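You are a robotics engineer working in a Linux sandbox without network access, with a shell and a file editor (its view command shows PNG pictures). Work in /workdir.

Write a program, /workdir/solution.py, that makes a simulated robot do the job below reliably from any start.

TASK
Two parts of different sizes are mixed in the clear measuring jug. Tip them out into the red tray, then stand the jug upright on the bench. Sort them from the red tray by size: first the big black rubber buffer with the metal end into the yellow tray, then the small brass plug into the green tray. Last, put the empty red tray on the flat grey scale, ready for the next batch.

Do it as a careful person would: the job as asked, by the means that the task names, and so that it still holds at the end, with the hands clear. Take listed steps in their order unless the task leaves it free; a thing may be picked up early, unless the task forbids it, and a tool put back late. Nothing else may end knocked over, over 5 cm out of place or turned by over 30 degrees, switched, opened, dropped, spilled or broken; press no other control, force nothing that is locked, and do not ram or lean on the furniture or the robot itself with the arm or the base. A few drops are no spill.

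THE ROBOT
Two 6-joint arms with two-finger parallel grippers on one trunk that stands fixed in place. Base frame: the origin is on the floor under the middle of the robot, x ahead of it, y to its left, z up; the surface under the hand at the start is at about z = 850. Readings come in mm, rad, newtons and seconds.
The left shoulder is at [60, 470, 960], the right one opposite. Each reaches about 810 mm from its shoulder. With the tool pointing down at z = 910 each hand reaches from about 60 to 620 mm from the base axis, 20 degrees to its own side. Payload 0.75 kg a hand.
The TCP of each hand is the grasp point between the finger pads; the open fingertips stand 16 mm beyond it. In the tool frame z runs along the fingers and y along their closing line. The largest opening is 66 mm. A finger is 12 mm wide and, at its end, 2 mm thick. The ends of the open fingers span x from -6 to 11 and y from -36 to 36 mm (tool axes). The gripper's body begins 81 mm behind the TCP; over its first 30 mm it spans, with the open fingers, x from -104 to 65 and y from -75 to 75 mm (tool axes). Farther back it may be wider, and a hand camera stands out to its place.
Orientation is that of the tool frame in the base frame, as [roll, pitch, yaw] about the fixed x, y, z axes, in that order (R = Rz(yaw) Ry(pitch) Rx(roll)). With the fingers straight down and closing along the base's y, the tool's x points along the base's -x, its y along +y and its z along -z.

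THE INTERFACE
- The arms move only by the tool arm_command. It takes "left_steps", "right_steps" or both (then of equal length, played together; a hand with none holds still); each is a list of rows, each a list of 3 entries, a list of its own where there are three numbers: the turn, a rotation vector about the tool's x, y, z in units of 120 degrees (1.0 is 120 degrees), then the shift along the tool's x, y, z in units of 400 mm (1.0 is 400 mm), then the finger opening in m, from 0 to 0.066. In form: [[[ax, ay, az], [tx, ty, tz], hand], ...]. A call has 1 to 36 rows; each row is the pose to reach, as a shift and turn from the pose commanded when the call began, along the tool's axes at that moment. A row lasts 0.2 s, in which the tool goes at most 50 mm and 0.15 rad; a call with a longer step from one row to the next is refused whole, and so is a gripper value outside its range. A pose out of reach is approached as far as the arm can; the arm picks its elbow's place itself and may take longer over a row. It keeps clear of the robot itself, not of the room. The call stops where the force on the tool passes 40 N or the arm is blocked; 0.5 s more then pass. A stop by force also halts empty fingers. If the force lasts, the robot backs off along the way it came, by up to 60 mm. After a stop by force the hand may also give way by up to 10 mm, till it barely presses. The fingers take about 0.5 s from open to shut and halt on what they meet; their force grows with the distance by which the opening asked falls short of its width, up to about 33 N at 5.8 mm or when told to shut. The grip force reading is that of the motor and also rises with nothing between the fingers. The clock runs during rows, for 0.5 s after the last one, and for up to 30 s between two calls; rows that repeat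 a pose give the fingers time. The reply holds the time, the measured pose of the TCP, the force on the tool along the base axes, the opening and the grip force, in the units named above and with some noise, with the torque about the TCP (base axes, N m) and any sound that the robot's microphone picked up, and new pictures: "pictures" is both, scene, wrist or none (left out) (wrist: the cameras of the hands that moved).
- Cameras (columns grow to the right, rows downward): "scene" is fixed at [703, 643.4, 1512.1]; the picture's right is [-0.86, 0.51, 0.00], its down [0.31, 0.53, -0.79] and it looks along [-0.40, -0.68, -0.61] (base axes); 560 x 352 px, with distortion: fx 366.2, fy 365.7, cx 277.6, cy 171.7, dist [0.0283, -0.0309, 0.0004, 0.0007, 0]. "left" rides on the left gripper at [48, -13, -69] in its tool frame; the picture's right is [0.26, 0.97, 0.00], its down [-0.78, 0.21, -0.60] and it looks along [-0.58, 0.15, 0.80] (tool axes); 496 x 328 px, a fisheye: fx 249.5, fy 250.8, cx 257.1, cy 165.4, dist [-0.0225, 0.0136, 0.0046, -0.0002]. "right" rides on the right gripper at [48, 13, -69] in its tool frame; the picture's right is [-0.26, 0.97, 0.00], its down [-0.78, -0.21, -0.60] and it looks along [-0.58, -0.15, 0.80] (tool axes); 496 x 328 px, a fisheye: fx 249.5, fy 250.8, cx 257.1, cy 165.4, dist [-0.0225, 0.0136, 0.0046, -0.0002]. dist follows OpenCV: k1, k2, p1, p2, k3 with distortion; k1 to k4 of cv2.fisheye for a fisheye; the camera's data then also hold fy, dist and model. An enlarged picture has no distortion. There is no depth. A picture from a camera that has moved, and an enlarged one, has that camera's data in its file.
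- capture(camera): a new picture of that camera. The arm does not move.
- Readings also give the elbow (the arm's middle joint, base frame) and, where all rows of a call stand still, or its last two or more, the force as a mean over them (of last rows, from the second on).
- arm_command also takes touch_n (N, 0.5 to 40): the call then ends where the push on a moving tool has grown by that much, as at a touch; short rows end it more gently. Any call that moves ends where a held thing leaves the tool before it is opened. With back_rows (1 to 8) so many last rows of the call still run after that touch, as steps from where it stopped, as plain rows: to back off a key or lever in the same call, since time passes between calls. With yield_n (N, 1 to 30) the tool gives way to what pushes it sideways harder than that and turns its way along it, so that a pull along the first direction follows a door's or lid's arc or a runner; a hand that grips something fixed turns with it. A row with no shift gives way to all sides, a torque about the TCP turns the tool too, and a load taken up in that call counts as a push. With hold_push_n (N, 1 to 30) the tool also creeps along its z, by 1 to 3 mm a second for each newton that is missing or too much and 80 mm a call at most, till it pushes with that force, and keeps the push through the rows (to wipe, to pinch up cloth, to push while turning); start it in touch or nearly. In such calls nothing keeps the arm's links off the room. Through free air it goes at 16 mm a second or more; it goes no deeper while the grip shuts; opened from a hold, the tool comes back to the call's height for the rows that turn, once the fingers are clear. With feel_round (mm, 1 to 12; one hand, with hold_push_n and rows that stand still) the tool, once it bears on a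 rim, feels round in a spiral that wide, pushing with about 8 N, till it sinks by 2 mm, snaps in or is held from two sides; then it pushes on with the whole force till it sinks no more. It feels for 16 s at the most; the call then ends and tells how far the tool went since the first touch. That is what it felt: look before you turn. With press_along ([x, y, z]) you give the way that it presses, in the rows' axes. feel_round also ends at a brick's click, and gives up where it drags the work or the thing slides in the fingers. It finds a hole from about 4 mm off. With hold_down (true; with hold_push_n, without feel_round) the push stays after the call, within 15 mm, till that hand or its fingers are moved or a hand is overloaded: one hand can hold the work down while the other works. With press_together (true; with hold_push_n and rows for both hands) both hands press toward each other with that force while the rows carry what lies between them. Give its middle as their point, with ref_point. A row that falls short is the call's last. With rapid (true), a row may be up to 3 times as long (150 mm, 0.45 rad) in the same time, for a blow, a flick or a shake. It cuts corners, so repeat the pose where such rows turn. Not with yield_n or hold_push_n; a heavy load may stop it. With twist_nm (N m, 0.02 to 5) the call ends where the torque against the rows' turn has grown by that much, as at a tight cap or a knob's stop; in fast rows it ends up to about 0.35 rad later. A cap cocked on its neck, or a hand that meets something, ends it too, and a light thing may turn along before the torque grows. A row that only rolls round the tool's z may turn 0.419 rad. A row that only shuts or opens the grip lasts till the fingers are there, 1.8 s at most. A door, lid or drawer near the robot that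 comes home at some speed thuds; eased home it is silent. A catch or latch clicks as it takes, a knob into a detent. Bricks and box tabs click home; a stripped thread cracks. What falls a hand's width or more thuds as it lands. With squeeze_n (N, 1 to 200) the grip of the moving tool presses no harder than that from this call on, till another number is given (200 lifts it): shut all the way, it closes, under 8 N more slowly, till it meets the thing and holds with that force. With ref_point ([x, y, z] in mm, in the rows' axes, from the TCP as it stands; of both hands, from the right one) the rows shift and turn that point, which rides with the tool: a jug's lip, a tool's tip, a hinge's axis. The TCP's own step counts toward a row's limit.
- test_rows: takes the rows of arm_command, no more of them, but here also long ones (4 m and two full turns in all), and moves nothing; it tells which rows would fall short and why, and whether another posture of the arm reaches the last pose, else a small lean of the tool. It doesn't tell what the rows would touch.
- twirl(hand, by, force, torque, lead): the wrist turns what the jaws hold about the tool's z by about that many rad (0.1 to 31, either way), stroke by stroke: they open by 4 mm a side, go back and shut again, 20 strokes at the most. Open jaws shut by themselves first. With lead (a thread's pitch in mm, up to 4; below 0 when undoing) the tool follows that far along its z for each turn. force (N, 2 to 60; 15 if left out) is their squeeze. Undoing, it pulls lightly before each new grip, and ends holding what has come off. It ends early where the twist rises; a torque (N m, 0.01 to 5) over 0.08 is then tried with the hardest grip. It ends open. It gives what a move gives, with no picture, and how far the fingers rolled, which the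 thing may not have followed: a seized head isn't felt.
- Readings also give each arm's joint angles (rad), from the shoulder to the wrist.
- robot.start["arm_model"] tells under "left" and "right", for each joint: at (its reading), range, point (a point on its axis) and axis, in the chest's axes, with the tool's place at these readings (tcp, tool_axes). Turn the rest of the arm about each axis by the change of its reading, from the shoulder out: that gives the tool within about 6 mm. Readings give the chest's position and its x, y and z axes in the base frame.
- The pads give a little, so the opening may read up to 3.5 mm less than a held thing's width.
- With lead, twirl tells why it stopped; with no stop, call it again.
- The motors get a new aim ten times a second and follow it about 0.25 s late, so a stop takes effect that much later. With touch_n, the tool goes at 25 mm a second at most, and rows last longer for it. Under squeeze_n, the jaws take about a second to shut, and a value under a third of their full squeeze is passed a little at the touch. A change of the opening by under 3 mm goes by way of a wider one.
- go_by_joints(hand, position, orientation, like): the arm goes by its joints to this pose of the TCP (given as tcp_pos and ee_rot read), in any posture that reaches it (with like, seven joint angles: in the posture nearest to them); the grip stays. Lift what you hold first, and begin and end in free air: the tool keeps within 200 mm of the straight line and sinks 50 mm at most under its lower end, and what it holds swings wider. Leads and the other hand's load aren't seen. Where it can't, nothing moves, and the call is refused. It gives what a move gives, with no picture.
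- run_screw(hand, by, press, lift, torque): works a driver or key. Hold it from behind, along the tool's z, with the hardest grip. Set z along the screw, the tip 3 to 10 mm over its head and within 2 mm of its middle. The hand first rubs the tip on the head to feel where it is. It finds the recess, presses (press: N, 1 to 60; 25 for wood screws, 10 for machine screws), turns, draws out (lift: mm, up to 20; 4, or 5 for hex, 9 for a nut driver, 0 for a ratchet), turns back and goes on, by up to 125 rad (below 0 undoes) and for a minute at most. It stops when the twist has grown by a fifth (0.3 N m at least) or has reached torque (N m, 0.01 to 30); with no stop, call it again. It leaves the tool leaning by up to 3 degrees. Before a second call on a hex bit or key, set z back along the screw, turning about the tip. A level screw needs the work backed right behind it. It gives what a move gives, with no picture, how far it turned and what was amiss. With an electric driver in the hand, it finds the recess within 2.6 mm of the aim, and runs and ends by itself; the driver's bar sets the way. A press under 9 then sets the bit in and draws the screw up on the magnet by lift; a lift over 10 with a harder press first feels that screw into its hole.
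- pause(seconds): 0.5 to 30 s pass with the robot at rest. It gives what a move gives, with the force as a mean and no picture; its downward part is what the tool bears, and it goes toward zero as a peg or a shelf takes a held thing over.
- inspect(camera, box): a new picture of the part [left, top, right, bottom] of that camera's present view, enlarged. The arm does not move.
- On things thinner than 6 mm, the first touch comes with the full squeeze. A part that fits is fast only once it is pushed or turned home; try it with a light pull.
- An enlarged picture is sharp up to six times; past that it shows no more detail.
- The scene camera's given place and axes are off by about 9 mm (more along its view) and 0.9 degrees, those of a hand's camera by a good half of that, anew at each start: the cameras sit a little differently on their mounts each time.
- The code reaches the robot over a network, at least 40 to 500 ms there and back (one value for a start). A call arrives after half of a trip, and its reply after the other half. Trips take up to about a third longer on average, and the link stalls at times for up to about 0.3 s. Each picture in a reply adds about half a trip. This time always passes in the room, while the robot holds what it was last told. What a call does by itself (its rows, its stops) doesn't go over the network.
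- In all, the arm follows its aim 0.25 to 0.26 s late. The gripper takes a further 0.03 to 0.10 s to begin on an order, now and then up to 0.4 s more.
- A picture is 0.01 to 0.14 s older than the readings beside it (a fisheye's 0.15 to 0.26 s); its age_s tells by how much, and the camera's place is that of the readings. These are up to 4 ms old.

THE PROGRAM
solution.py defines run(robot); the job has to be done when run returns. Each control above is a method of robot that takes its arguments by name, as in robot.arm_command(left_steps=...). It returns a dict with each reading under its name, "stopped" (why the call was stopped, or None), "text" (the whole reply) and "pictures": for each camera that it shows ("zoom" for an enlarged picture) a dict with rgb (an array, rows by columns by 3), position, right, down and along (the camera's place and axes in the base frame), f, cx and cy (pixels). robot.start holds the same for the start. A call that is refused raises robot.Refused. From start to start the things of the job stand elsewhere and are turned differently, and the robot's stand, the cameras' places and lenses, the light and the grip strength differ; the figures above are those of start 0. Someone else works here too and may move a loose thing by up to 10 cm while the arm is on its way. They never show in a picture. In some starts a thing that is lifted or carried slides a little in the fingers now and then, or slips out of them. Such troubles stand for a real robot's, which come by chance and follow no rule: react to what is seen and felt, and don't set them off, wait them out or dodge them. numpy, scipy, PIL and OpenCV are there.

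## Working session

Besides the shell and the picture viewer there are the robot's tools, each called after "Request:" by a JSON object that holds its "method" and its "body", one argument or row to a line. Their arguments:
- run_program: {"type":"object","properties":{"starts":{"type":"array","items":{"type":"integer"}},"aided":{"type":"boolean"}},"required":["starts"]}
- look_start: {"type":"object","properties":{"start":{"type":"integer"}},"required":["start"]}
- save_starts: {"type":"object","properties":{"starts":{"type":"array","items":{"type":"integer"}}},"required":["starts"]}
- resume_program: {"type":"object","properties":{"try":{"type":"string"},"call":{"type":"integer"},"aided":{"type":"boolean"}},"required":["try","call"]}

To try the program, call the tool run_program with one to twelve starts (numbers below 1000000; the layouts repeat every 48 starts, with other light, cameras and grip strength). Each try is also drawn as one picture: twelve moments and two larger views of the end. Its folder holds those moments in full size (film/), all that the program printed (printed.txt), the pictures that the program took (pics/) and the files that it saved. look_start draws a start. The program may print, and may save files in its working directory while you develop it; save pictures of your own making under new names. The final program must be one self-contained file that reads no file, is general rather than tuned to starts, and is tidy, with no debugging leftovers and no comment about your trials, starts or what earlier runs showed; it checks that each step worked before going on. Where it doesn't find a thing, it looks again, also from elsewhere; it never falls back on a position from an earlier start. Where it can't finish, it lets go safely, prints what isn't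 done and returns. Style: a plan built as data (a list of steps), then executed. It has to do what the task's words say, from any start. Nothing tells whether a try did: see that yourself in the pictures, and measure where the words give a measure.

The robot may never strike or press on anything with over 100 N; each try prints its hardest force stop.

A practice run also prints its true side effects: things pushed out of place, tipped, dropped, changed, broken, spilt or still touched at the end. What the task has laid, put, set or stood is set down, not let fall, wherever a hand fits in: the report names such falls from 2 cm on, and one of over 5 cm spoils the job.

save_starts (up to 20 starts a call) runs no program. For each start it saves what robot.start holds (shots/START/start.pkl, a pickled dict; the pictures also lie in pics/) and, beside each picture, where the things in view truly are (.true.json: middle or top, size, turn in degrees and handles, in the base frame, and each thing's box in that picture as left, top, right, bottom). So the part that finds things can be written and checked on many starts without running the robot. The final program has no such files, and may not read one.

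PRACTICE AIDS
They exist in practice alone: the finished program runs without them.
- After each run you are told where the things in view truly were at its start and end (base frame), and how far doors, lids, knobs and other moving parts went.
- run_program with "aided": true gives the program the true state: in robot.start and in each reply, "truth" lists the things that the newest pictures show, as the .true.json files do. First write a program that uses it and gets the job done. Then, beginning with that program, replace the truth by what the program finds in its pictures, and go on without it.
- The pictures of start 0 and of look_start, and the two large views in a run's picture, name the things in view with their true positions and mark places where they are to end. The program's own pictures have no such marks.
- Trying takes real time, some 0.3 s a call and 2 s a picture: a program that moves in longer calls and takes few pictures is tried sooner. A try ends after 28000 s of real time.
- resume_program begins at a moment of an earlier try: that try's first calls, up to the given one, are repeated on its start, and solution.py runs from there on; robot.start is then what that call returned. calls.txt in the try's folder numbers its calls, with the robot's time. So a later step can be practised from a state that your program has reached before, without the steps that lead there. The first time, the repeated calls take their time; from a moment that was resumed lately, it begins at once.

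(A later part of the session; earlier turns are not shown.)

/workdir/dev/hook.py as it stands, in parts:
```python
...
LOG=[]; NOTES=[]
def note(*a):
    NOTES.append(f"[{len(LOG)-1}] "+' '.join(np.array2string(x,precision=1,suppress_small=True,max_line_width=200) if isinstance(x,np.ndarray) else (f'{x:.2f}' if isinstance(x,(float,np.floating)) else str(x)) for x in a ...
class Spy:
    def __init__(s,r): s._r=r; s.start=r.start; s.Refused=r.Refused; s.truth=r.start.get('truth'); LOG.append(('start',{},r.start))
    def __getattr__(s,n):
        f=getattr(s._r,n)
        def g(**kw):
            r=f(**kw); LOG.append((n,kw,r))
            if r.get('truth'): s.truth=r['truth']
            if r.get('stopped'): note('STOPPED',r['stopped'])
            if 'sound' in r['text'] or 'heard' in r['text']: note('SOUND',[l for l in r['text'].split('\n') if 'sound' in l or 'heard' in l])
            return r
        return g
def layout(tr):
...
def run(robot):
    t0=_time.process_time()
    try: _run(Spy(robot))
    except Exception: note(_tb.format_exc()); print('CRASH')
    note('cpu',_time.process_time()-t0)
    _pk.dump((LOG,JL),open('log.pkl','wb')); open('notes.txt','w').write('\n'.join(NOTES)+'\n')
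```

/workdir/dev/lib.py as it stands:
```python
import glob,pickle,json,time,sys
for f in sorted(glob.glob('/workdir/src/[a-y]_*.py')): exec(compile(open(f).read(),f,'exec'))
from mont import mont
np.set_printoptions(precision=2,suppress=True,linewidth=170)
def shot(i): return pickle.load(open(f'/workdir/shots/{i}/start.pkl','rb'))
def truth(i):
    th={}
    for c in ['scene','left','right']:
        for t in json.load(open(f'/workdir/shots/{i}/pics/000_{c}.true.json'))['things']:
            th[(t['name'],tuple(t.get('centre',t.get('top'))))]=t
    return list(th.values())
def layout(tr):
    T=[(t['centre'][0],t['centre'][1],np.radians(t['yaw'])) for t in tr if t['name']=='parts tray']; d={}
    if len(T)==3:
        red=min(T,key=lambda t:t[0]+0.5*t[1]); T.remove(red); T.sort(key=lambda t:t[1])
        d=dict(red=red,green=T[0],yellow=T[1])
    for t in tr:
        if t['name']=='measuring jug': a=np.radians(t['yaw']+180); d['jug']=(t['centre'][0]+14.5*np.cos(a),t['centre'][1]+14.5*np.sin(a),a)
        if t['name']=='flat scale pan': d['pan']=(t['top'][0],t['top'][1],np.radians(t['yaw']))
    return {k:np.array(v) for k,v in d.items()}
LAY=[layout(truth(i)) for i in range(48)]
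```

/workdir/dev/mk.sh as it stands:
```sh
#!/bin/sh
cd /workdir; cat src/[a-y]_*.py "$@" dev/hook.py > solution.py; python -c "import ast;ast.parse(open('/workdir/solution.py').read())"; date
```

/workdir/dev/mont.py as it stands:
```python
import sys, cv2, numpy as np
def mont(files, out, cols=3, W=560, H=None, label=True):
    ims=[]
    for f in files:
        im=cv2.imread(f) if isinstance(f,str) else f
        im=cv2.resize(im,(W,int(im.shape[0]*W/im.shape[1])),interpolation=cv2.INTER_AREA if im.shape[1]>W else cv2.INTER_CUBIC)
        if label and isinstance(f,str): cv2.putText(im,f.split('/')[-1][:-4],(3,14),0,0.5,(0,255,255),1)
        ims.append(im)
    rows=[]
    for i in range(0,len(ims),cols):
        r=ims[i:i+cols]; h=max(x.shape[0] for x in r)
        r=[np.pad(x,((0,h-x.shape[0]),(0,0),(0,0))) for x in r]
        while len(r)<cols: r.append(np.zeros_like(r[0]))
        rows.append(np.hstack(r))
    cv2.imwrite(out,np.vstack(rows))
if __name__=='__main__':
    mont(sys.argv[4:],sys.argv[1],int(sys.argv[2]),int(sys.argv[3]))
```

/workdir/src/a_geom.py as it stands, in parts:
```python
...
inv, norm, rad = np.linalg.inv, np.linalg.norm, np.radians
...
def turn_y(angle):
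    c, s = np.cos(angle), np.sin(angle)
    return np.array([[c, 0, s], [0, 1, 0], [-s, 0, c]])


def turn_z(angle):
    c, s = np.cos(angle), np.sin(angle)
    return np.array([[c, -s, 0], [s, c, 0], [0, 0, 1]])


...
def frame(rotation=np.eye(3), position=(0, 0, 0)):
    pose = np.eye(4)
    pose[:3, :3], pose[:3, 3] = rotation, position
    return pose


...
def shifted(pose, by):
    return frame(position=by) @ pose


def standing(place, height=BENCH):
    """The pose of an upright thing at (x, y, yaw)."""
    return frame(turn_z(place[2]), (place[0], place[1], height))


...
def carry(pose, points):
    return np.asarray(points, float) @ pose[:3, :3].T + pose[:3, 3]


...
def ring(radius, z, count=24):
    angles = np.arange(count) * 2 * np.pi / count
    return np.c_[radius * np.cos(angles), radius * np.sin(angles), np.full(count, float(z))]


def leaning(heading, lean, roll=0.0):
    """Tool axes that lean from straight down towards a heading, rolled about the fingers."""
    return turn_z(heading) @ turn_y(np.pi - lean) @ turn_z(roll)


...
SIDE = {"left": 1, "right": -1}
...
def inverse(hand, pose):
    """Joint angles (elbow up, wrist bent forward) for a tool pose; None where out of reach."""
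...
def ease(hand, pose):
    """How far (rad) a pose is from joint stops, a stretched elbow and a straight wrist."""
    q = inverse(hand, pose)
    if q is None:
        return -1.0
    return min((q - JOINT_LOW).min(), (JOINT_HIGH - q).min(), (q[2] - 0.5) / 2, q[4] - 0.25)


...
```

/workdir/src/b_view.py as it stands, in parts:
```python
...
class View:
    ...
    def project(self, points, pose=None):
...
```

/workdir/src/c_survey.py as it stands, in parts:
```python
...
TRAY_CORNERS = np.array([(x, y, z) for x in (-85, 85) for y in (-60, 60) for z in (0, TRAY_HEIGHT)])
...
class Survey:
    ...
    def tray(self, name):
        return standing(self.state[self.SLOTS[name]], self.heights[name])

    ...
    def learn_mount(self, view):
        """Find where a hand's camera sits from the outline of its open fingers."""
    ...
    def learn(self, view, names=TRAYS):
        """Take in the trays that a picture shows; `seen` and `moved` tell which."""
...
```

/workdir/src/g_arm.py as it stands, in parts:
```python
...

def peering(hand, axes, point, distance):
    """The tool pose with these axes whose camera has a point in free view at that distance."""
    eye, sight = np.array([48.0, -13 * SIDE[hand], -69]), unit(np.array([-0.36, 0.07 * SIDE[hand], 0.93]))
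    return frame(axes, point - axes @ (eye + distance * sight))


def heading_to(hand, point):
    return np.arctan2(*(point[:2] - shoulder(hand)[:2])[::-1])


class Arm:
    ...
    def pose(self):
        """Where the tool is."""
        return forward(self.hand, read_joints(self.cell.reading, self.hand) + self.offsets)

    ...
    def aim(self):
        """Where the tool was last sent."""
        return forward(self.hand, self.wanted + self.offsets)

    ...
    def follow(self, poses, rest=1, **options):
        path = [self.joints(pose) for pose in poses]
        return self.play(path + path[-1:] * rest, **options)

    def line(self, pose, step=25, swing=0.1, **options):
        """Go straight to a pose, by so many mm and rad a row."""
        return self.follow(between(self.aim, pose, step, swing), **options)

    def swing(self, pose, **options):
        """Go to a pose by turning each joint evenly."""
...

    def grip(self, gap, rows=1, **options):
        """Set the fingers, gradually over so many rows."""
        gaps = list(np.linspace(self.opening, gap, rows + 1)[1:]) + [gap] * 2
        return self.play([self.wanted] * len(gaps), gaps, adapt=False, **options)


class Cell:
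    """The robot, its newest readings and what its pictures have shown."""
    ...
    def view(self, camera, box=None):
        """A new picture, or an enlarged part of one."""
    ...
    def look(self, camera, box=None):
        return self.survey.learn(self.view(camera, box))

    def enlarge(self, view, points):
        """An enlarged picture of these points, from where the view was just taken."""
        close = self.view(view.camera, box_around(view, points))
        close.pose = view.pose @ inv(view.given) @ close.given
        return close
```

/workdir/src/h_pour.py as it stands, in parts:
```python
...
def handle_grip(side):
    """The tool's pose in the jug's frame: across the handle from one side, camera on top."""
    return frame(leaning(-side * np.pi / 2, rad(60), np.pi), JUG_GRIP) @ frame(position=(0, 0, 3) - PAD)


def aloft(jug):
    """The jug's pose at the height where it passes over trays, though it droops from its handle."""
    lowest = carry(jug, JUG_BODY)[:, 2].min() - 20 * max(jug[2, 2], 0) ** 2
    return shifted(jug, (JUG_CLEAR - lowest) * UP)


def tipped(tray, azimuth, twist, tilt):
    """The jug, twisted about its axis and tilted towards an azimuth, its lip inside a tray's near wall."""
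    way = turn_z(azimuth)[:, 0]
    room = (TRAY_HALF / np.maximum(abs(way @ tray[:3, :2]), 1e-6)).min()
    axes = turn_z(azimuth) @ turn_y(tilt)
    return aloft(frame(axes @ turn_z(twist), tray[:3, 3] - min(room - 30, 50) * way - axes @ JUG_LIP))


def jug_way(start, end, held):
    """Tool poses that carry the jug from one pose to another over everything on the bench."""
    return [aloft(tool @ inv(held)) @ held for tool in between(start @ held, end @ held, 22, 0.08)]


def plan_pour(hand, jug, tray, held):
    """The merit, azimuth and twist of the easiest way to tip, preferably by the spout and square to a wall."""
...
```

```bash
cd /workdir; python - <<'E'
p='src/g_arm.py'; s=open(p).read()
a=s.index('def peering('); b=s.index('def heading_to(')
s=s[:a]+s[b:]
s=s.replace('''    def grip(self, gap''','''    def vantage(self, point, distance, heading=0.0, slant=0.0):
        """The handiest pose whose camera sees a point, slanting from straight down; or None."""
        side = SIDE[self.hand]
        eye, aside = np.array([48.0, -13 * side, -69]), turn_z(-0.26 * side) @ turn_y(-0.38)

        def merit(pose):
            q = inverse(self.hand, pose)
            return -9 if q is None else min(ease(self.hand, pose), 0.3) - 0.03 * abs(q - self.wanted).sum()

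        sights = [leaning(heading, slant, roll) for roll in rad(np.arange(0, 360, 15))]
        best = max((frame(axes @ aside.T, point - distance * axes[:, 2] - axes @ aside.T @ eye) for axes in sights),
                   key=merit)
        return best if ease(self.hand, best) > 0.03 else None

    def grip(self, gap''')
open(p,'w').write(s)
E
cat > dev/x4.py <<'E'
def tell(robot,*names):
    for t in robot.truth:
        if t['name'] in names: note('   truth',t['name'],t['centre'],'yaw',t['yaw'],'tilt',t['tilt'],t['foot_top_z'])
def run(robot):
    cell=Cell(robot); S=cell.survey; s=robot.start; L=cell.arms['left']; R=cell.arms['right']
    for h in SIDE: S.learn_mount(S.view(h,s['pictures'][h],s))
    for c in ('scene','left','right'): S.learn(S.view(c,s['pictures'][c],s))
    tr=layout(s['truth'])
    def off(): 
        d=np.mean([S.state[S.SLOTS[n]][:2]-tr[n][:2] for n in S.TRAYS],0); note('frame offset',d,S.seen,S.moved); return np.r_[d,0]
    def now():
        for t in robot.truth:
            if t['name']=='measuring jug': return layout([t])['jug']
        return tr['jug']
    pan=np.r_[tr['pan'][:2]+off()[:2],868]
    R.swing(R.vantage(np.array([400,-200,850.]),420,0.5,0.2)); v=cell.look('right'); keep('scale0',v)
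    R.swing(R.vantage(pan,300,heading_to('right',pan),0.35)); v=cell.look('right'); keep('scale1',v); keep('scale1z',cell.enlarge(v,pan+ring(170,0)))
    R.swing(frame(leaning(0.0,0.2),[280,-460,1140]))
    L.swing(L.vantage(np.array([350,200,850.]),420,-0.5,0.2)); v=cell.look('left'); keep('jug0',v)
    J=standing(now()+off()); G=J@handle_grip(1); shape=np.vstack([JUG_BODY,JUG_HANDLE])
    keep('jug0z',cell.enlarge(v,carry(J,shape)))
    cell.blinds=[carry(J,JUG_BODY),carry(J,JUG_HANDLE)]
    v=cell.look('scene'); keep('scene',v); keep('scenejug',cell.enlarge(v,carry(J,shape))); keep('scenescale',cell.enlarge(v,pan+ring(170,0)))
    L.swing(L.vantage(carry(J,(-30,0,60)),300,0,0.6)); v=cell.look('left'); keep('jug1',v); keep('jug1z',cell.enlarge(v,carry(J,shape)))
    J=standing(now()+off()); G=J@handle_grip(1)
    pre=G@frame(position=(0,0,-70)); L.swing(shifted(pre,[-20,0,110]))
    L.line(pre); v=cell.look('left'); J=standing(now()+off()); G=J@handle_grip(1); keep('jug2',v); keep('jug2z',cell.enlarge(v,carry(J,JUG_HANDLE)))
    L.grip(36); L.line(G@frame(position=(0,0,-30)),12); L.line(G,8); note('err',L.pose[:3,3]-G[:3,3])
    L.grip(0,3); note('gap',L.opening,cell.reading['left_grip_force'])
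    held=inv(J)@L.pose
    L.line(aloft(J)@held,12); keep('held',cell.view('left')); tell(robot,'measuring jug'); note('err',L.pose[:3,3]-L.aim[:3,3],(L.pose@inv(held))[:3,3],L.opening)
    T=S.tray('red'); m,az,tw=plan_pour('left',J,T,held); note('pour',m,np.degrees(az),np.degrees(tw))
    L.follow(jug_way(aloft(J),tipped(T,az,tw,SAFE_TILT),held))
    def peek(tag):
        P=L.pose@inv(held); cell.blinds=[carry(P,JUG_BODY),carry(P,JUG_HANDLE)]
        keep(tag,cell.look('left')); off(); v=cell.look('scene'); keep(tag+'s',v)
        tell(robot,'measuring jug','rubber buffer','brass plug'); note('err',L.pose[:3,3]-L.aim[:3,3],L.opening,'jug',carry(P,(-14.5,0,72.5))-off(),'low',carry(P,JUG_BODY)[:,2].min())
    peek('p65'); T=S.tray('red')
    L.follow([tipped(T,az,tw,t)@held for t in rad(np.arange(65,85.1,2.5))])
    L.follow([tipped(T,az,tw,t)@held for t in rad(np.arange(86,125.1,1.1))]); peek('p125')
    L.follow([tipped(T,az,tw,t)@held for t in rad(np.arange(120,64,-5))]+jug_way(tipped(T,az,tw,SAFE_TILT),aloft(J),held))
    P=L.pose@inv(held); cell.blinds=[carry(P,JUG_BODY),carry(P,JUG_HANDLE)]; keep('back',cell.look('left')); tell(robot,'measuring jug'); note('gap',L.opening)
    L.line(shifted(J,[0,0,25])@held,10); L.line(shifted(J,[0,0,0])@held,4,adapt=False); note('err',L.pose[:3,3]-L.aim[:3,3]); L.grip(34,3)
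    L.line(L.aim@frame(position=(0,0,-70)),12); L.grip(66); cell.blinds=[carry(J,JUG_BODY),carry(J,JUG_HANDLE)]; keep('stood',cell.look('left')); tell(robot,'measuring jug')
    L.line(shifted(L.aim,[-20,0,130]))
    c=S.tray('red')[:3,3]; hd=heading_to('left',c)
    for k,(h,sl) in enumerate(((hd,0.1),(hd+1.2,0.5),(hd-1.2,0.5))):
        P=L.vantage(c,270,h,sl)
        if P is None: note('no vantage',k); continue
        L.swing(P); v=cell.look('left'); keep(f'parts{k}',v); keep(f'parts{k}z',cell.enlarge(v,carry(S.tray('red'),TRAY_CORNERS))); off()
    tell(robot,'measuring jug','rubber buffer','brass plug')
    L.swing(L.vantage(carry(J,(0,0,40)),360,-0.5,0.2)); v=cell.look('left'); keep('empty',v); keep('emptyz',cell.enlarge(v,carry(J,shape)))
E
python - <<'E'
p='/workdir/dev/hook.py'; s=open(p).read()
s=s.replace("class Spy:","""KEPT=[]; SPY=[]
def keep(tag,v):
    S=SPY[1].survey
    KEPT.append(dict(tag=tag,camera=v.camera,picture=v.picture,pose=v.pose.copy(),arms=v.arms,gaps=v.gaps,mount=v.mount,call=len(LOG)-1,truth=SPY[0].truth,trays={n:S.tray(n) for n in S.TRAYS},blinds=v.blinds))
_ci=Cell.__init__
def _c(self,robot): _ci(self,robot); SPY[:]=[robot,self]
Cell.__init__=_c
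class Spy:""")
s=s.replace("_pk.dump((LOG,JL),open('log.pkl','wb'));","_pk.dump((LOG,JL,KEPT),open('log.pkl','wb'));")
open(p,'w').write(s)
E
cat > dev/t6.py <<'E'
from lib import *
s=shot(0)
class Rb: start=s
c=Cell(Rb); L=c.arms['left']; R=c.arms['right']
P=L.vantage(np.array([350,200,850.]),420,-0.5,0.2); C=P@c.survey.given_mounts['left']
v=c.survey.view('left',s['pictures']['left'],s); print(P,v.project([350,200,850.],C),inverse('left',P))
P=R.vantage(np.array([400,-200,850.]),420,0.5,0.2); C=P@c.survey.given_mounts['right']; print(P,v.project([400,-200,850.],C),inverse('right',P))
for i in range(48):
    l=LAY[i]; J=standing(l['jug']); cc=np.r_[l['red'][:2],850]; hd=heading_to('left',cc); pan=np.r_[l['pan'][:2],868]
    Ps=[R.vantage(pan,300,heading_to('right',pan),0.35),L.vantage(carry(J,(-30,0,60)),300,0,0.6),L.vantage(carry(J,(0,0,40)),360,-0.5,0.2)]+[L.vantage(cc,270,h,sl) for h,sl in ((hd,0.1),(hd+1.2,0.5),(hd-1.2,0.5))]
    print(i,[None if p is None else round(p[2,3]) for p in Ps],round(ease('left',shifted(J@handle_grip(1)@frame(position=(0,0,-70)),[-20,0,110])),1),end=' | ' if i%2==0 else '\n')
E
cd dev; python t6.py
```

```text
[[  -0.86   -0.5    -0.09  305.12]
 [  -0.44    0.82   -0.36  247.24]
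 [   0.26   -0.27   -0.93 1181.77]
 [   0.      0.      0.      1.  ]] [256.32 100.34] [ 0.52 -0.13  1.35  0.37  1.8   1.14]
[[  -0.86    0.5    -0.09  355.12]
 [   0.44    0.82    0.36 -247.24]
 [   0.26    0.27   -0.93 1181.77]
 [   0.      0.      0.      1.  ]] [257.03 100.46] [0.45 0.03 1.17 0.39 1.85 1.09]
0 [1079, 1101, 1163, 1037, 1024, 1005] 0.8 | 1 [1079, 1101, 1163, 1036, 1024, 1005] 0.8
2 [1079, 1101, 1164, 1036, 1024, 1005] 0.7 | 3 [1079, 1101, 1164, 1035, 1021, 1005] 0.7
4 [1079, 1101, 1164, 1035, 1021, 1005] 0.6 | 5 [1079, 1101, 1163, 1035, 1023, 1005] 0.6
6 [1079, 1101, 1165, 1035, 1017, 1010] 0.5 | 7 [1079, 1101, 1164, 1037, 1024, 1005] 0.6
8 [1076, 1101, 1162, 1035, 1023, 1005] 0.8 | 9 [1079, 1101, 1164, 1035, 1017, 1008] 0.6
10 [1079, 1101, 1164, 1035, 1023, 1005] 0.7 | 11 [1079, 1101, 1163, 1037, 1024, 1005] 0.7
12 [1079, 1101, 1164, 1036, 1024, 1005] 0.6 | 13 [1079, 1101, 1163, 1036, 1024, 1005] 0.8
14 [1079, 1101, 1164, 1036, 1024, 1005] 0.7 | 15 [1079, 1101, 1164, 1035, 1021, 1006] 0.7
16 [1079, 1101, 1164, 1036, 1024, 1005] 0.6 | 17 [1074, 1101, 1162, 1037, 1024, 1005] 0.8
18 [1079, 1101, 1163, 1036, 1024, 1005] 0.7 | 19 [1079, 1101, 1164, 1035, 1023, 1005] 0.7
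20 [1079, 1101, 1164, 1035, 1023, 1005] 0.7 | 21 [1079, 1101, 1164, 1036, 1024, 1005] 0.7
22 [1079, 1101, 1164, 1035, 1021, 1006] 0.6 | 23 [1079, 1101, 1163, 1035, 1019, 1006] 0.6
24 [1079, 1101, 1164, 1035, 1023, 1005] 0.7 | 25 [1079, 1101, 1163, 1037, 1024, 1005] 0.8
26 [1079, 1101, 1164, 1035, 1021, 1005] 0.7 | 27 [1079, 1101, 1163, 1037, 1024, 1005] 0.7
28 [1079, 1101, 1164, 1035, 1023, 1005] 0.7 | 29 [1079, 1101, 1164, 1036, 1024, 1005] 0.6
30 [1079, 1101, 1164, 1035, 1017, 1008] 0.6 | 31 [1079, 1101, 1163, 1035, 1017, 1010] 0.5
32 [1079, 1101, 1164, 1035, 1023, 1005] 0.6 | 33 [1079, 1101, 1164, 1036, 1024, 1005] 0.7
34 [1079, 1101, 1163, 1036, 1024, 1005] 0.8 | 35 [1079, 1101, 1164, 1035, 1019, 1006] 0.7
36 [1079, 1101, 1164, 1035, 1017, 1010] 0.5 | 37 [1079, 1101, 1164, 1035, 1017, 1010] 0.5
38 [1079, 1101, 1164, 1035, 1017, 1008] 0.6 | 39 [1079, 1101, 1164, 1035, 1021, 1005] 0.6
40 [1079, 1101, 1163, 1037, 1024, 1005] 0.8 | 41 [1079, 1101, 1164, 1035, 1023, 1005] 0.7
42 [1079, 1101, 1163, 1034, 1014, 1012] 0.5 | 43 [1079, 1101, 1164, 1035, 1023, 1005] 0.7
44 [1079, 1101, 1164, 1035, 1019, 1006] 0.6 | 45 [1077, 1101, 1163, 1035, 1023, 1005] 0.8
46 [1079, 1101, 1164, 1036, 1024, 1005] 0.7 | 47 [1079, 1101, 1163, 1037, 1024, 1005] 0.8
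```

```bash
cd /workdir; sed -i 's/P=L.vantage(c,270,h,sl)/P=L.vantage(c,280 if k==0 else 335,h,sl)/' dev/x4.py; sh dev/mk.sh dev/x4.py
```

```text
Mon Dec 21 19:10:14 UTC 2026
```

Request:
{"method": "run_program", "body": {
  "starts": [0,4,6,19,31,42],
  "aided": true
}}

```text
start 0: the program ran to its end; ended at 108 s after 54 calls; force stops 0; side effects: none; picture: runs/008_start0/film.png
truly, at the start (base frame, mm): measuring jug middle [374.0, 285.0, 922.0], turned -90.0 degrees; parts tray middle [297.0, 39.0, 867.0], turned 157.0 degrees; packing top top [600.0, 145.0, 850.0], turned -90.0 degrees; rubber buffer middle [374.0, 280.0, 879.0], turned -90.0 degrees; parts tray middle [599.0, 254.0, 867.0], turned -175.0 degrees; brass plug middle [374.0, 320.0, 869.0], turned -90.0 degrees; parts tray middle [592.0, 40.0, 867.0], turned -93.0 degrees; flat scale pan top [432.0, -150.0, 868.0], turned -90.0 degrees; emergency stop button middle [490.0, -425.0, 920.0], slid to 0.0 (shut 0.0, open 8.0); reset button middle [490.0, -493.0, 901.0], slid to -0.0 (shut 0.0, open 4.0); stop button middle [490.0, -561.0, 901.0], slid to -0.0 (shut 0.0, open 4.0); start button middle [490.0, -629.0, 901.0], slid to -0.0 (shut 0.0, open 4.0); roller direction switch middle [560.0, -493.0, 907.0], turned to 90.0 degrees (shut 0.0, open 90.0); main switch middle [560.0, -425.0, 908.0], turned to 90.0 degrees (shut 0.0, open 90.0); mode switch middle [560.0, -561.0, 907.0], turned to 0.0 degrees (shut 0.0, open 90.0); speed dial middle [490.0, -697.0, 906.0], turned to 45.0 degrees (shut 0.0, open 90.0)
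truly, at the end (base frame, mm): measuring jug middle [377.0, 283.0, 922.0], turned -90.0 degrees; parts tray middle [306.0, 57.0, 867.0], turned 158.0 degrees; packing top top [600.0, 145.0, 850.0], turned -90.0 degrees; rubber buffer middle [288.0, 91.0, 874.0], turned -67.0 degrees; parts tray middle [599.0, 254.0, 867.0], turned -175.0 degrees; brass plug middle [354.0, 73.0, 867.0], turned -170.0 degrees; parts tray middle [592.0, 40.0, 867.0], turned -93.0 degrees; flat scale pan top [432.0, -150.0, 868.0], turned -90.0 degrees; emergency stop button middle [490.0, -425.0, 920.0], slid to 0.0 (shut 0.0, open 8.0); reset button middle [490.0, -493.0, 901.0], slid to -0.0 (shut 0.0, open 4.0); stop button middle [490.0, -561.0, 901.0], slid to -0.0 (shut 0.0, open 4.0); start button middle [490.0, -629.0, 901.0], slid to -0.0 (shut 0.0, open 4.0); main switch middle [560.0, -425.0, 908.0], turned to 90.0 degrees (shut 0.0, open 90.0); roller direction switch middle [560.0, -493.0, 907.0], turned to 90.0 degrees (shut 0.0, open 90.0); flat scale tare button middle [328.0, -205.0, 869.0], slid to -0.0 (shut 0.0, open 2.0); mode switch middle [560.0, -561.0, 907.0], turned to 0.0 degrees (shut 0.0, open 90.0)
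truly, parts that move: emergency stop button slides from 0 (shut) to 8 (open) mm: 0 at the start, 0 to 0 on the way, 0 at the end; reset button slides from 0 (shut) to 4 (open) mm: -0 at the start, -0 to -0 on the way, -0 at the end; stop button slides from 0 (shut) to 4 (open) mm: -0 at the start, -0 to -0 on the way, -0 at the end; start button slides from 0 (shut) to 4 (open) mm: -0 at the start, -0 to -0 on the way, -0 at the end; roller direction switch turns from 0 (shut) to 90 (open) degrees: 90 at the start, 90 to 90 on the way, 90 at the end; main switch turns from 0 (shut) to 90 (open) degrees: 90 at the start, 90 to 90 on the way, 90 at the end; mode switch turns from 0 (shut) to 90 (open) degrees: 0 at the start, 0 to 0 on the way, 0 at the end; speed dial turns from 0 (shut) to 90 (open) degrees: 45 at the start, 45 to 45 on the way, 45 at the end

start 4: the program ran to its end; ended at 96 s after 54 calls; force stops 1, the hardest at 40 N; side effects: none; picture: runs/008_start4/film.png
truly, at the start (base frame, mm): measuring jug middle [320.0, 174.0, 922.0], turned -90.0 degrees; parts tray middle [286.0, -63.0, 867.0], turned 14.0 degrees; packing top top [600.0, 95.0, 850.0], turned -90.0 degrees; rubber buffer middle [320.0, 169.0, 879.0], turned -90.0 degrees; parts tray middle [528.0, 148.0, 867.0], turned 78.0 degrees; brass plug middle [320.0, 209.0, 869.0], turned -90.0 degrees; parts tray middle [491.0, -47.0, 867.0], turned -5.0 degrees; flat scale pan top [378.0, -261.0, 868.0], turned -90.0 degrees; flat scale middle [360.0, -261.0, 859.0], turned -90.0 degrees; flat scale tare button middle [274.0, -316.0, 869.0], slid to -0.0 (shut 0.0, open 2.0)
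truly, at the end (base frame, mm): measuring jug middle [327.0, 170.0, 922.0], turned -93.0 degrees; parts tray middle [291.0, -55.0, 867.0], turned 14.0 degrees; packing top top [600.0, 95.0, 850.0], turned -90.0 degrees; rubber buffer middle [344.0, -48.0, 874.0], turned 39.0 degrees; parts tray middle [528.0, 148.0, 867.0], turned 78.0 degrees; brass plug middle [296.0, -14.0, 867.0], turned 39.0 degrees; parts tray middle [491.0, -47.0, 867.0], turned -5.0 degrees; flat scale pan top [378.0, -261.0, 868.0], turned -90.0 degrees; flat scale tare button middle [274.0, -316.0, 869.0], slid to -0.0 (shut 0.0, open 2.0); emergency stop button middle [490.0, -475.0, 920.0], slid to 0.0 (shut 0.0, open 8.0); reset button middle [490.0, -543.0, 901.0], slid to -0.0 (shut 0.0, open 4.0); flat scale middle [360.0, -261.0, 859.0], turned -90.0 degrees; stop button middle [490.0, -611.0, 901.0], slid to -0.0 (shut 0.0, open 4.0); main switch middle [560.0, -475.0, 908.0], turned to 90.0 degrees (shut 0.0, open 90.0); roller direction switch middle [560.0, -543.0, 907.0], turned to 90.0 degrees (shut 0.0, open 90.0); start button middle [490.0, -679.0, 901.0], slid to -0.0 (shut 0.0, open 4.0)
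truly, parts that move: flat scale tare button slides from 0 (shut) to 2 (open) mm: -0 at the start, -0 to -0 on the way, -0 at the end; emergency stop button slides from 0 (shut) to 8 (open) mm: 0 at the start, 0 to 0 on the way, 0 at the end; reset button slides from 0 (shut) to 4 (open) mm: -0 at the start, -0 to -0 on the way, -0 at the end; read button slides from 0 (shut) to 4 (open) mm: -0 at the start, -0 to -0 on the way, -0 at the end; main switch turns from 0 (shut) to 90 (open) degrees: 90 at the start, 90 to 90 on the way, 90 at the end; roller direction switch turns from 0 (shut) to 90 (open) degrees: 90 at the start, 90 to 90 on the way, 90 at the end; stop button slides from 0 (shut) to 4 (open) mm: -0 at the start, -0 to -0 on the way, -0 at the end; start button slides from 0 (shut) to 4 (open) mm: -0 at the start, -0 to -0 on the way, -0 at the end

start 6: the program ran to its end; ended at 117 s after 54 calls; force stops 0; side effects: none; picture: runs/008_start6/film.png
truly, at the start (base frame, mm): measuring jug middle [286.0, 135.0, 922.0], turned -90.0 degrees; parts tray middle [312.0, -106.0, 867.0], turned -15.0 degrees; packing top top [600.0, -5.0, 850.0], turned -90.0 degrees; rubber buffer middle [286.0, 130.0, 879.0], turned -90.0 degrees; parts tray middle [451.0, 94.0, 867.0], turned -4.0 degrees; brass plug middle [286.0, 170.0, 869.0], turned -90.0 degrees; parts tray middle [575.0, -132.0, 867.0], turned -22.0 degrees; flat scale pan top [344.0, -300.0, 868.0], turned -90.0 degrees; flat scale middle [326.0, -300.0, 859.0], turned -90.0 degrees; flat scale tare button middle [240.0, -355.0, 869.0], slid to -0.0 (shut 0.0, open 2.0)
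truly, at the end (base frame, mm): measuring jug middle [290.0, 130.0, 922.0], turned -90.0 degrees; parts tray middle [333.0, -70.0, 867.0], turned -7.0 degrees; packing top top [600.0, -5.0, 850.0], turned -90.0 degrees; rubber buffer middle [365.0, -58.0, 874.0], turned 37.0 degrees; parts tray middle [451.0, 94.0, 867.0], turned -4.0 degrees; brass plug middle [404.0, -39.0, 869.0], turned 170.0 degrees; parts tray middle [575.0, -132.0, 867.0], turned -22.0 degrees; flat scale pan top [344.0, -300.0, 868.0], turned -90.0 degrees; flat scale tare button middle [240.0, -355.0, 869.0], slid to -0.0 (shut 0.0, open 2.0); emergency stop button middle [490.0, -575.0, 920.0], slid to 0.0 (shut 0.0, open 8.0); flat scale middle [326.0, -300.0, 859.0], turned -90.0 degrees; reset button middle [490.0, -643.0, 901.0], slid to -0.0 (shut 0.0, open 4.0); main switch middle [560.0, -575.0, 908.0], turned to 90.0 degrees (shut 0.0, open 90.0); stop button middle [490.0, -711.0, 901.0], slid to -0.0 (shut 0.0, open 4.0); roller direction switch middle [560.0, -643.0, 907.0], turned to 90.0 degrees (shut 0.0, open 90.0); mode switch middle [560.0, -711.0, 907.0], turned to 0.0 degrees (shut 0.0, open 90.0)
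truly, parts that move: flat scale tare button slides from 0 (shut) to 2 (open) mm: -0 at the start, -0 to -0 on the way, -0 at the end; emergency stop button slides from 0 (shut) to 8 (open) mm: 0 at the start, 0 to 0 on the way, 0 at the end; main switch turns from 0 (shut) to 90 (open) degrees: 90 at the start, 90 to 90 on the way, 90 at the end; reset button slides from 0 (shut) to 4 (open) mm: -0 at the start, -0 to -0 on the way, -0 at the end; roller direction switch turns from 0 (shut) to 90 (open) degrees: 90 at the start, 90 to 90 on the way, 90 at the end; read button slides from 0 (shut) to 4 (open) mm: -0 at the start, -0 to -0 on the way, -0 at the end; stop button slides from 0 (shut) to 4 (open) mm: -0 at the start, -0 to -0 on the way, -0 at the end; mode switch turns from 0 (shut) to 90 (open) degrees: 0 at the start, 0 to 0 on the way, 0 at the end

start 19: the program ran to its end; ended at 111 s after 54 calls; force stops 0; side effects: none; picture: runs/008_start19/film.png
truly, at the start (base frame, mm): measuring jug middle [320.0, 201.0, 922.0], turned -90.0 degrees; parts tray middle [270.0, -27.0, 867.0], turned -66.0 degrees; packing top top [600.0, 95.0, 850.0], turned -90.0 degrees; rubber buffer middle [320.0, 196.0, 879.0], turned -90.0 degrees; parts tray middle [509.0, 181.0, 867.0], turned -16.0 degrees; brass plug middle [320.0, 236.0, 869.0], turned -90.0 degrees; parts tray middle [491.0, -44.0, 867.0], turned -85.0 degrees; flat scale pan top [378.0, -234.0, 868.0], turned -90.0 degrees; flat scale middle [360.0, -234.0, 859.0], turned -90.0 degrees; flat scale tare button middle [274.0, -289.0, 869.0], slid to -0.0 (shut 0.0, open 2.0); sponge middle [290.0, 566.0, 866.0]
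truly, at the end (base frame, mm): measuring jug middle [327.0, 198.0, 922.0], turned -92.0 degrees; parts tray middle [281.0, -20.0, 867.0], turned -66.0 degrees; packing top top [600.0, 95.0, 850.0], turned -90.0 degrees; rubber buffer middle [285.0, 37.0, 872.0], turned -176.0 degrees; parts tray middle [509.0, 181.0, 867.0], turned -16.0 degrees; brass plug middle [248.0, 36.0, 867.0], turned 15.0 degrees; parts tray middle [491.0, -44.0, 867.0], turned -85.0 degrees; flat scale pan top [378.0, -234.0, 868.0], turned -90.0 degrees; emergency stop button middle [490.0, -475.0, 920.0], slid to 0.0 (shut 0.0, open 8.0); flat scale tare button middle [274.0, -289.0, 869.0], slid to -0.0 (shut 0.0, open 2.0); reset button middle [490.0, -543.0, 901.0], slid to -0.0 (shut 0.0, open 4.0); stop button middle [490.0, -611.0, 901.0], slid to -0.0 (shut 0.0, open 4.0); flat scale middle [360.0, -234.0, 859.0], turned -90.0 degrees; main switch middle [560.0, -475.0, 908.0], turned to 90.0 degrees (shut 0.0, open 90.0); roller direction switch middle [560.0, -543.0, 907.0], turned to 90.0 degrees (shut 0.0, open 90.0); start button middle [490.0, -679.0, 901.0], slid to -0.0 (shut 0.0, open 4.0)
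truly, parts that move: flat scale tare button slides from 0 (shut) to 2 (open) mm: -0 at the start, -0 to -0 on the way, -0 at the end; emergency stop button slides from 0 (shut) to 8 (open) mm: 0 at the start, 0 to 0 on the way, 0 at the end; main switch turns from 0 (shut) to 90 (open) degrees: 90 at the start, 90 to 90 on the way, 90 at the end; reset button slides from 0 (shut) to 4 (open) mm: -0 at the start, -0 to -0 on the way, -0 at the end; read button slides from 0 (shut) to 4 (open) mm: -0 at the start, -0 to -0 on the way, -0 at the end; roller direction switch turns from 0 (shut) to 90 (open) degrees: 90 at the start, 90 to 90 on the way, 90 at the end; stop button slides from 0 (shut) to 4 (open) mm: -0 at the start, -0 to -0 on the way, -0 at the end; mode switch turns from 0 (shut) to 90 (open) degrees: 0 at the start, 0 to 0 on the way, 0 at the end

start 31: the program ran to its end; ended at 116 s after 54 calls; force stops 0; side effects: none; picture: runs/008_start31/film.png
truly, at the start (base frame, mm): measuring jug middle [375.0, 135.0, 922.0], turned -90.0 degrees; parts tray middle [311.0, -110.0, 867.0], turned 18.0 degrees; packing top top [600.0, -5.0, 850.0], turned -90.0 degrees; rubber buffer middle [375.0, 130.0, 879.0], turned -90.0 degrees; parts tray middle [594.0, 108.0, 867.0], turned -79.0 degrees; brass plug middle [375.0, 170.0, 869.0], turned -90.0 degrees; parts tray middle [598.0, -103.0, 867.0], turned 96.0 degrees; flat scale pan top [433.0, -300.0, 868.0], turned -90.0 degrees; flat scale middle [415.0, -300.0, 859.0], turned -90.0 degrees; flat scale tare button middle [329.0, -355.0, 869.0], slid to -0.0 (shut 0.0, open 2.0)
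truly, at the end (base frame, mm): measuring jug middle [381.0, 127.0, 922.0], turned -97.0 degrees; parts tray middle [335.0, -100.0, 867.0], turned 14.0 degrees; packing top top [600.0, -5.0, 850.0], turned -90.0 degrees; rubber buffer middle [343.0, -114.0, 874.0], turned -102.0 degrees; parts tray middle [594.0, 108.0, 867.0], turned -79.0 degrees; brass plug middle [379.0, -49.0, 867.0], turned -103.0 degrees; parts tray middle [598.0, -103.0, 867.0], turned 96.0 degrees; flat scale pan top [433.0, -300.0, 868.0], turned -90.0 degrees; flat scale tare button middle [329.0, -355.0, 869.0], slid to -0.0 (shut 0.0, open 2.0); emergency stop button middle [490.0, -575.0, 920.0], slid to 0.0 (shut 0.0, open 8.0); flat scale middle [415.0, -300.0, 859.0], turned -90.0 degrees; reset button middle [490.0, -643.0, 901.0], slid to -0.0 (shut 0.0, open 4.0); main switch middle [560.0, -575.0, 908.0], turned to 90.0 degrees (shut 0.0, open 90.0); stop button middle [490.0, -711.0, 901.0], slid to -0.0 (shut 0.0, open 4.0); roller direction switch middle [560.0, -643.0, 907.0], turned to 90.0 degrees (shut 0.0, open 90.0); microfibre cloth middle [516.0, 394.0, 862.0]
truly, parts that move: flat scale tare button slides from 0 (shut) to 2 (open) mm: -0 at the start, -0 to -0 on the way, -0 at the end; emergency stop button slides from 0 (shut) to 8 (open) mm: 0 at the start, 0 to 0 on the way, 0 at the end; main switch turns from 0 (shut) to 90 (open) degrees: 90 at the start, 90 to 90 on the way, 90 at the end; read button slides from 0 (shut) to 4 (open) mm: -0 at the start, -0 to -0 on the way, -0 at the end; reset button slides from 0 (shut) to 4 (open) mm: -0 at the start, -0 to -0 on the way, -0 at the end; roller direction switch turns from 0 (shut) to 90 (open) degrees: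 90 at the start, 90 to 90 on the way, 90 at the end; stop button slides from 0 (shut) to 4 (open) mm: -0 at the start, -0 to -0 on the way, -0 at the end; mode switch turns from 0 (shut) to 90 (open) degrees: 0 at the start, 0 to 0 on the way, 0 at the end

start 42: the program ran to its end; ended at 104 s after 55 calls; force stops 1, the hardest at 40 N; side effects: none; picture: runs/008_start42/film.png
truly, at the start (base frame, mm): measuring jug middle [372.0, 135.0, 922.0], turned -90.0 degrees; parts tray middle [392.0, -100.0, 867.0], turned -90.0 degrees; packing top top [600.0, -5.0, 850.0], turned -90.0 degrees; rubber buffer middle [372.0, 130.0, 879.0], turned -90.0 degrees; parts tray middle [572.0, 100.0, 867.0], turned 89.0 degrees; brass plug middle [372.0, 170.0, 869.0], turned -90.0 degrees; parts tray middle [612.0, -116.0, 867.0], turned 97.0 degrees; flat scale pan top [430.0, -300.0, 868.0], turned -90.0 degrees; flat scale tare button middle [326.0, -355.0, 869.0], slid to -0.0 (shut 0.0, open 2.0); flat scale middle [412.0, -300.0, 859.0], turned -90.0 degrees
truly, at the end (base frame, mm): measuring jug middle [377.0, 132.0, 922.0], turned -90.0 degrees; parts tray middle [392.0, -97.0, 867.0], turned -89.0 degrees; packing top top [600.0, -5.0, 850.0], turned -90.0 degrees; rubber buffer middle [378.0, -39.0, 874.0], turned -91.0 degrees; parts tray middle [572.0, 100.0, 867.0], turned 89.0 degrees; brass plug middle [418.0, -32.0, 869.0], turned -47.0 degrees; parts tray middle [612.0, -116.0, 867.0], turned 97.0 degrees; flat scale pan top [430.0, -300.0, 868.0], turned -90.0 degrees; flat scale tare button middle [326.0, -355.0, 869.0], slid to -0.0 (shut 0.0, open 2.0); emergency stop button middle [490.0, -575.0, 920.0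], slid to 0.0 (shut 0.0, open 8.0); flat scale middle [412.0, -300.0, 859.0], turned -90.0 degrees; reset button middle [490.0, -643.0, 901.0], slid to -0.0 (shut 0.0, open 4.0); main switch middle [560.0, -575.0, 908.0], turned to 90.0 degrees (shut 0.0, open 90.0); microfibre cloth middle [516.0, 394.0, 862.0]; stop button middle [490.0, -711.0, 901.0], slid to -0.0 (shut 0.0, open 4.0); roller direction switch middle [560.0, -643.0, 907.0], turned to 90.0 degrees (shut 0.0, open 90.0)
truly, parts that move: flat scale tare button slides from 0 (shut) to 2 (open) mm: -0 at the start, -0 to -0 on the way, -0 at the end; emergency stop button slides from 0 (shut) to 8 (open) mm: 0 at the start, 0 to 0 on the way, 0 at the end; main switch turns from 0 (shut) to 90 (open) degrees: 90 at the start, 90 to 90 on the way, 90 at the end; reset button slides from 0 (shut) to 4 (open) mm: -0 at the start, -0 to -0 on the way, -0 at the end; read button slides from 0 (shut) to 4 (open) mm: -0 at the start, -0 to -0 on the way, -0 at the end; roller direction switch turns from 0 (shut) to 90 (open) degrees: 90 at the start, 90 to 90 on the way, 90 at the end; stop button slides from 0 (shut) to 4 (open) mm: -0 at the start, -0 to -0 on the way, -0 at the end; print button slides from 0 (shut) to 4 (open) mm: -0 at the start, -0 to -0 on the way, -0 at the end
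```

```bash
cd /workdir; grep -v "frame offset" runs/008_start6/notes.txt | cut -c1-150; for k in 0 4 19 31 42; do echo == $k; grep -E "STOP|SOUND|cpu|pour|\{'[a-z]*'\}$|Trace|Error" runs/008_start$k/notes.txt | cut -c1-200;  grep -A1 -E "tilt 12" runs/008_start$k/notes.txt | head -1; grep -E "low" runs/008_start$k/notes.txt; done; grep "frame off" runs/008_start6/notes.txt | cut -c1-40 | tr '\n' ' '
```

```text
[22] err [ 0.5  0.1 -1.6]
[23] gap 7.40 24.80
[25]    truth measuring jug [283.0, 129.0, 977.0] yaw -89.00 tilt 6 [895.0, 1059.0]
[25] err [ 0.3  0.8 -7.1] [293.4 143.8 912.8] 6.40
[25] pour 0.16 70.00 -25.00
[28]    truth measuring jug [256.0, -231.0, 985.0] yaw -164.00 tilt 69 [862.0, 1108.0]
[28]    truth rubber buffer [232.0, -250.0, 940.0] yaw 161.00 tilt 76 [910.0, 970.0]
[28]    truth brass plug [258.0, -267.0, 923.0] yaw 174.00 tilt 74 [899.0, 947.0]
[28] err [-2.5 -0.2 -2.5] 6.60 jug [ 258.9 -222.9  987.1] low 901.16
[33]    truth measuring jug [286.0, -147.0, 1019.0] yaw 108.00 tilt 124 [891.0, 1146.0]
[33]    truth rubber buffer [365.0, -58.0, 874.0] yaw 37.00 tilt 90 [846.0, 902.0]
[33]    truth brass plug [404.0, -39.0, 869.0] yaw 170.00 tilt 0 [854.0, 884.0]
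[33] err [-0.8  2.4 12.2] 6.50 jug [ 281.3 -157.1 1020.3] low 914.25
[35]    truth measuring jug [278.0, 128.0, 988.0] yaw -88.00 tilt 7 [903.0, 1073.0]
[35] gap 6.40
[37] err [ 1.9 -1.1  4.5]
[41]    truth measuring jug [290.0, 130.0, 922.0] yaw -90.00 tilt 0 [850.0, 995.0]
[51]    truth measuring jug [290.0, 130.0, 922.0] yaw -90.00 tilt 0 [850.0, 995.0]
[51]    truth rubber buffer [365.0, -58.0, 874.0] yaw 37.00 tilt 90 [846.0, 902.0]
[51]    truth brass plug [404.0, -39.0, 869.0] yaw 170.00 tilt 0 [854.0, 884.0]
[54] cpu 23.37
== 0
[25] pour 0.26 75.00 0.00
[33] frame offset [10.5  1.9] {'green', 'yellow', 'red'} {'red'}
[54] cpu 22.19
[33]    truth measuring jug [286.0, -6.0, 1015.0] yaw 77.00 tilt 124 [902.0, 1128.0]
[8] frame offset [ 7.7 -3.9] {'yellow', 'red'} set()
[15] frame offset [ 8.  -2.9] {'yellow'} set()
[28] frame offset [ 7.3 -4.1] {'green', 'yellow', 'red'} set()
[28] err [-0.9 -3.   1.7] 8.20 jug [262.9 -86.9 992.6] low 904.94
[33] frame offset [10.5  1.9] {'green', 'yellow', 'red'} {'red'}
[33] err [-1.3  0.4  6.5] 7.90 jug [ 279.5  -10.5 1020.3] low 907.05
[48] frame offset [13.8  0.9] {'yellow', 'red'} set()
== 4
[25] pour 0.17 70.00 0.00
[29] STOPPED stopped in row 4 (left hand): the force on the tool passed its limit at 40 N (the readings are from after the stop); the commanded pose is now the measured one
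[33] frame offset [5.5 1.6] {'red', 'yellow', 'green'} {'red'}
[54] cpu 25.81
[33]    truth measuring jug [265.0, -122.0, 996.0] yaw 73.00 tilt 121 [884.0, 1109.0]
[8] frame offset [2.7 0.1] {'red', 'yellow'} set()
[15] frame offset [ 3.6 -0.4] {'red', 'yellow', 'green'} set()
[28] frame offset [ 3.9 -0.8] {'red', 'yellow', 'green'} set()
[28] err [-0.3  0.   0.2] 7.70 jug [ 237.9 -194.7  991.1] low 903.43
[33] frame offset [5.5 1.6] {'red', 'yellow', 'green'} {'red'}
[33] err [ -4.3  -6.  -11.8] 7.70 jug [ 259.2 -124.4 1000.1] low 887.25
[45] frame offset [6.1 0.9] {'red', 'yellow'} set()
[48] frame offset [ 6.9 -0.1] {'red', 'yellow', 'green'} set()
== 19
[25] pour 0.18 65.00 0.00
[33] frame offset [10.3  1.9] {'yellow', 'green', 'red'} {'red'}
[54] cpu 25.52
[33]    truth measuring jug [246.0, -90.0, 1023.0] yaw 69.00 tilt 125 [909.0, 1137.0]
[8] frame offset [ 6.9 -0.4] {'yellow', 'green'} set()
[15] frame offset [ 6.7 -0.4] {'yellow', 'red'} set()
[28] frame offset [ 6.4 -0.3] {'yellow', 'green', 'red'} set()
[28] err [-1.5  2.8  1.9] 7.70 jug [ 207.1 -159.3  992.7] low 905.14
[33] frame offset [10.3  1.9] {'yellow', 'green', 'red'} {'red'}
[33] err [-0.2  0.7  8.8] 8.00 jug [ 238.2  -89.5 1022.7] low 909.43
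[48] frame offset [9.2 2.3] {'yellow', 'green', 'red'} set()
== 31
[25] pour 0.16 20.00 25.00
[33] frame offset [19.8  6.1] {'red', 'green', 'yellow'} {'red'}
[54] cpu 25.69
[33]    truth measuring jug [256.0, -143.0, 1013.0] yaw -13.00 tilt 125 [887.0, 1138.0]
[15] frame offset [12.8  2.1] {'red', 'yellow'} set()
[28] frame offset [12.3  3. ] {'red', 'green', 'yellow'} set()
[28] err [-0.3  2.3  0.7] 6.10 jug [ 175.8 -164.8  990.5] low 903.48
[33] frame offset [19.8  6.1] {'red', 'green', 'yellow'} {'red'}
[33] err [0.9 1.2 7.4] 6.20 jug [ 242.7 -142.3 1014.2] low 907.45
[45] frame offset [19.8  7.4] {'red', 'yellow'} set()
== 42
[25] pour 0.11 70.00 -25.00
[29] STOPPED stopped in row 7 (left hand): the force on the tool passed its limit at 40 N (the readings are from after the stop); the commanded pose is now the measured one
[55] cpu 28.55
[33]    truth measuring jug [351.0, -165.0, 994.0] yaw 104.00 tilt 120 [867.0, 1121.0]
[8] frame offset [ 6.3 -0.8] {'yellow', 'red'} set()
[15] frame offset [ 6.5 -0.5] {'green', 'yellow', 'red'} set()
[28] frame offset [5.5 0.1] {'green', 'yellow', 'red'} set()
[28] err [-2.8 -2.8  2.3] 7.80 jug [ 334.3 -240.7  992.4] low 906.16
[33] frame offset [5.5 0.1] {'green', 'yellow', 'red'} set()
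[33] err [-2.7 -5.2 -9.6] 7.80 jug [ 360.6 -165.8  995.8] low 889.54
[49] frame offset [3.9 1.1] {'green', 'yellow'} set()
[0] frame offset [-5.6 -3.2] {'green', ' [8] frame offset [ 3.2 -1.2] {'red'} set [15] frame offset [ 6.2 -4.3] {'green',  [18] frame offset [ 8.1 -6.4] {'green',  [27] frame offset [ 8.1 -6.4] set() set( [28] frame offset [ 8.2 -6.3] {'green',  [32] frame offset [ 8.2 -6.3] set() set( [33] frame offset [15.2  5.6] {'green',  [45] frame offset [14.1  6. ] {'red'} se [48] frame offset [14.5  5.5] {'red'} se [51] frame offset [14.4  5.6] {'red'} se 
```

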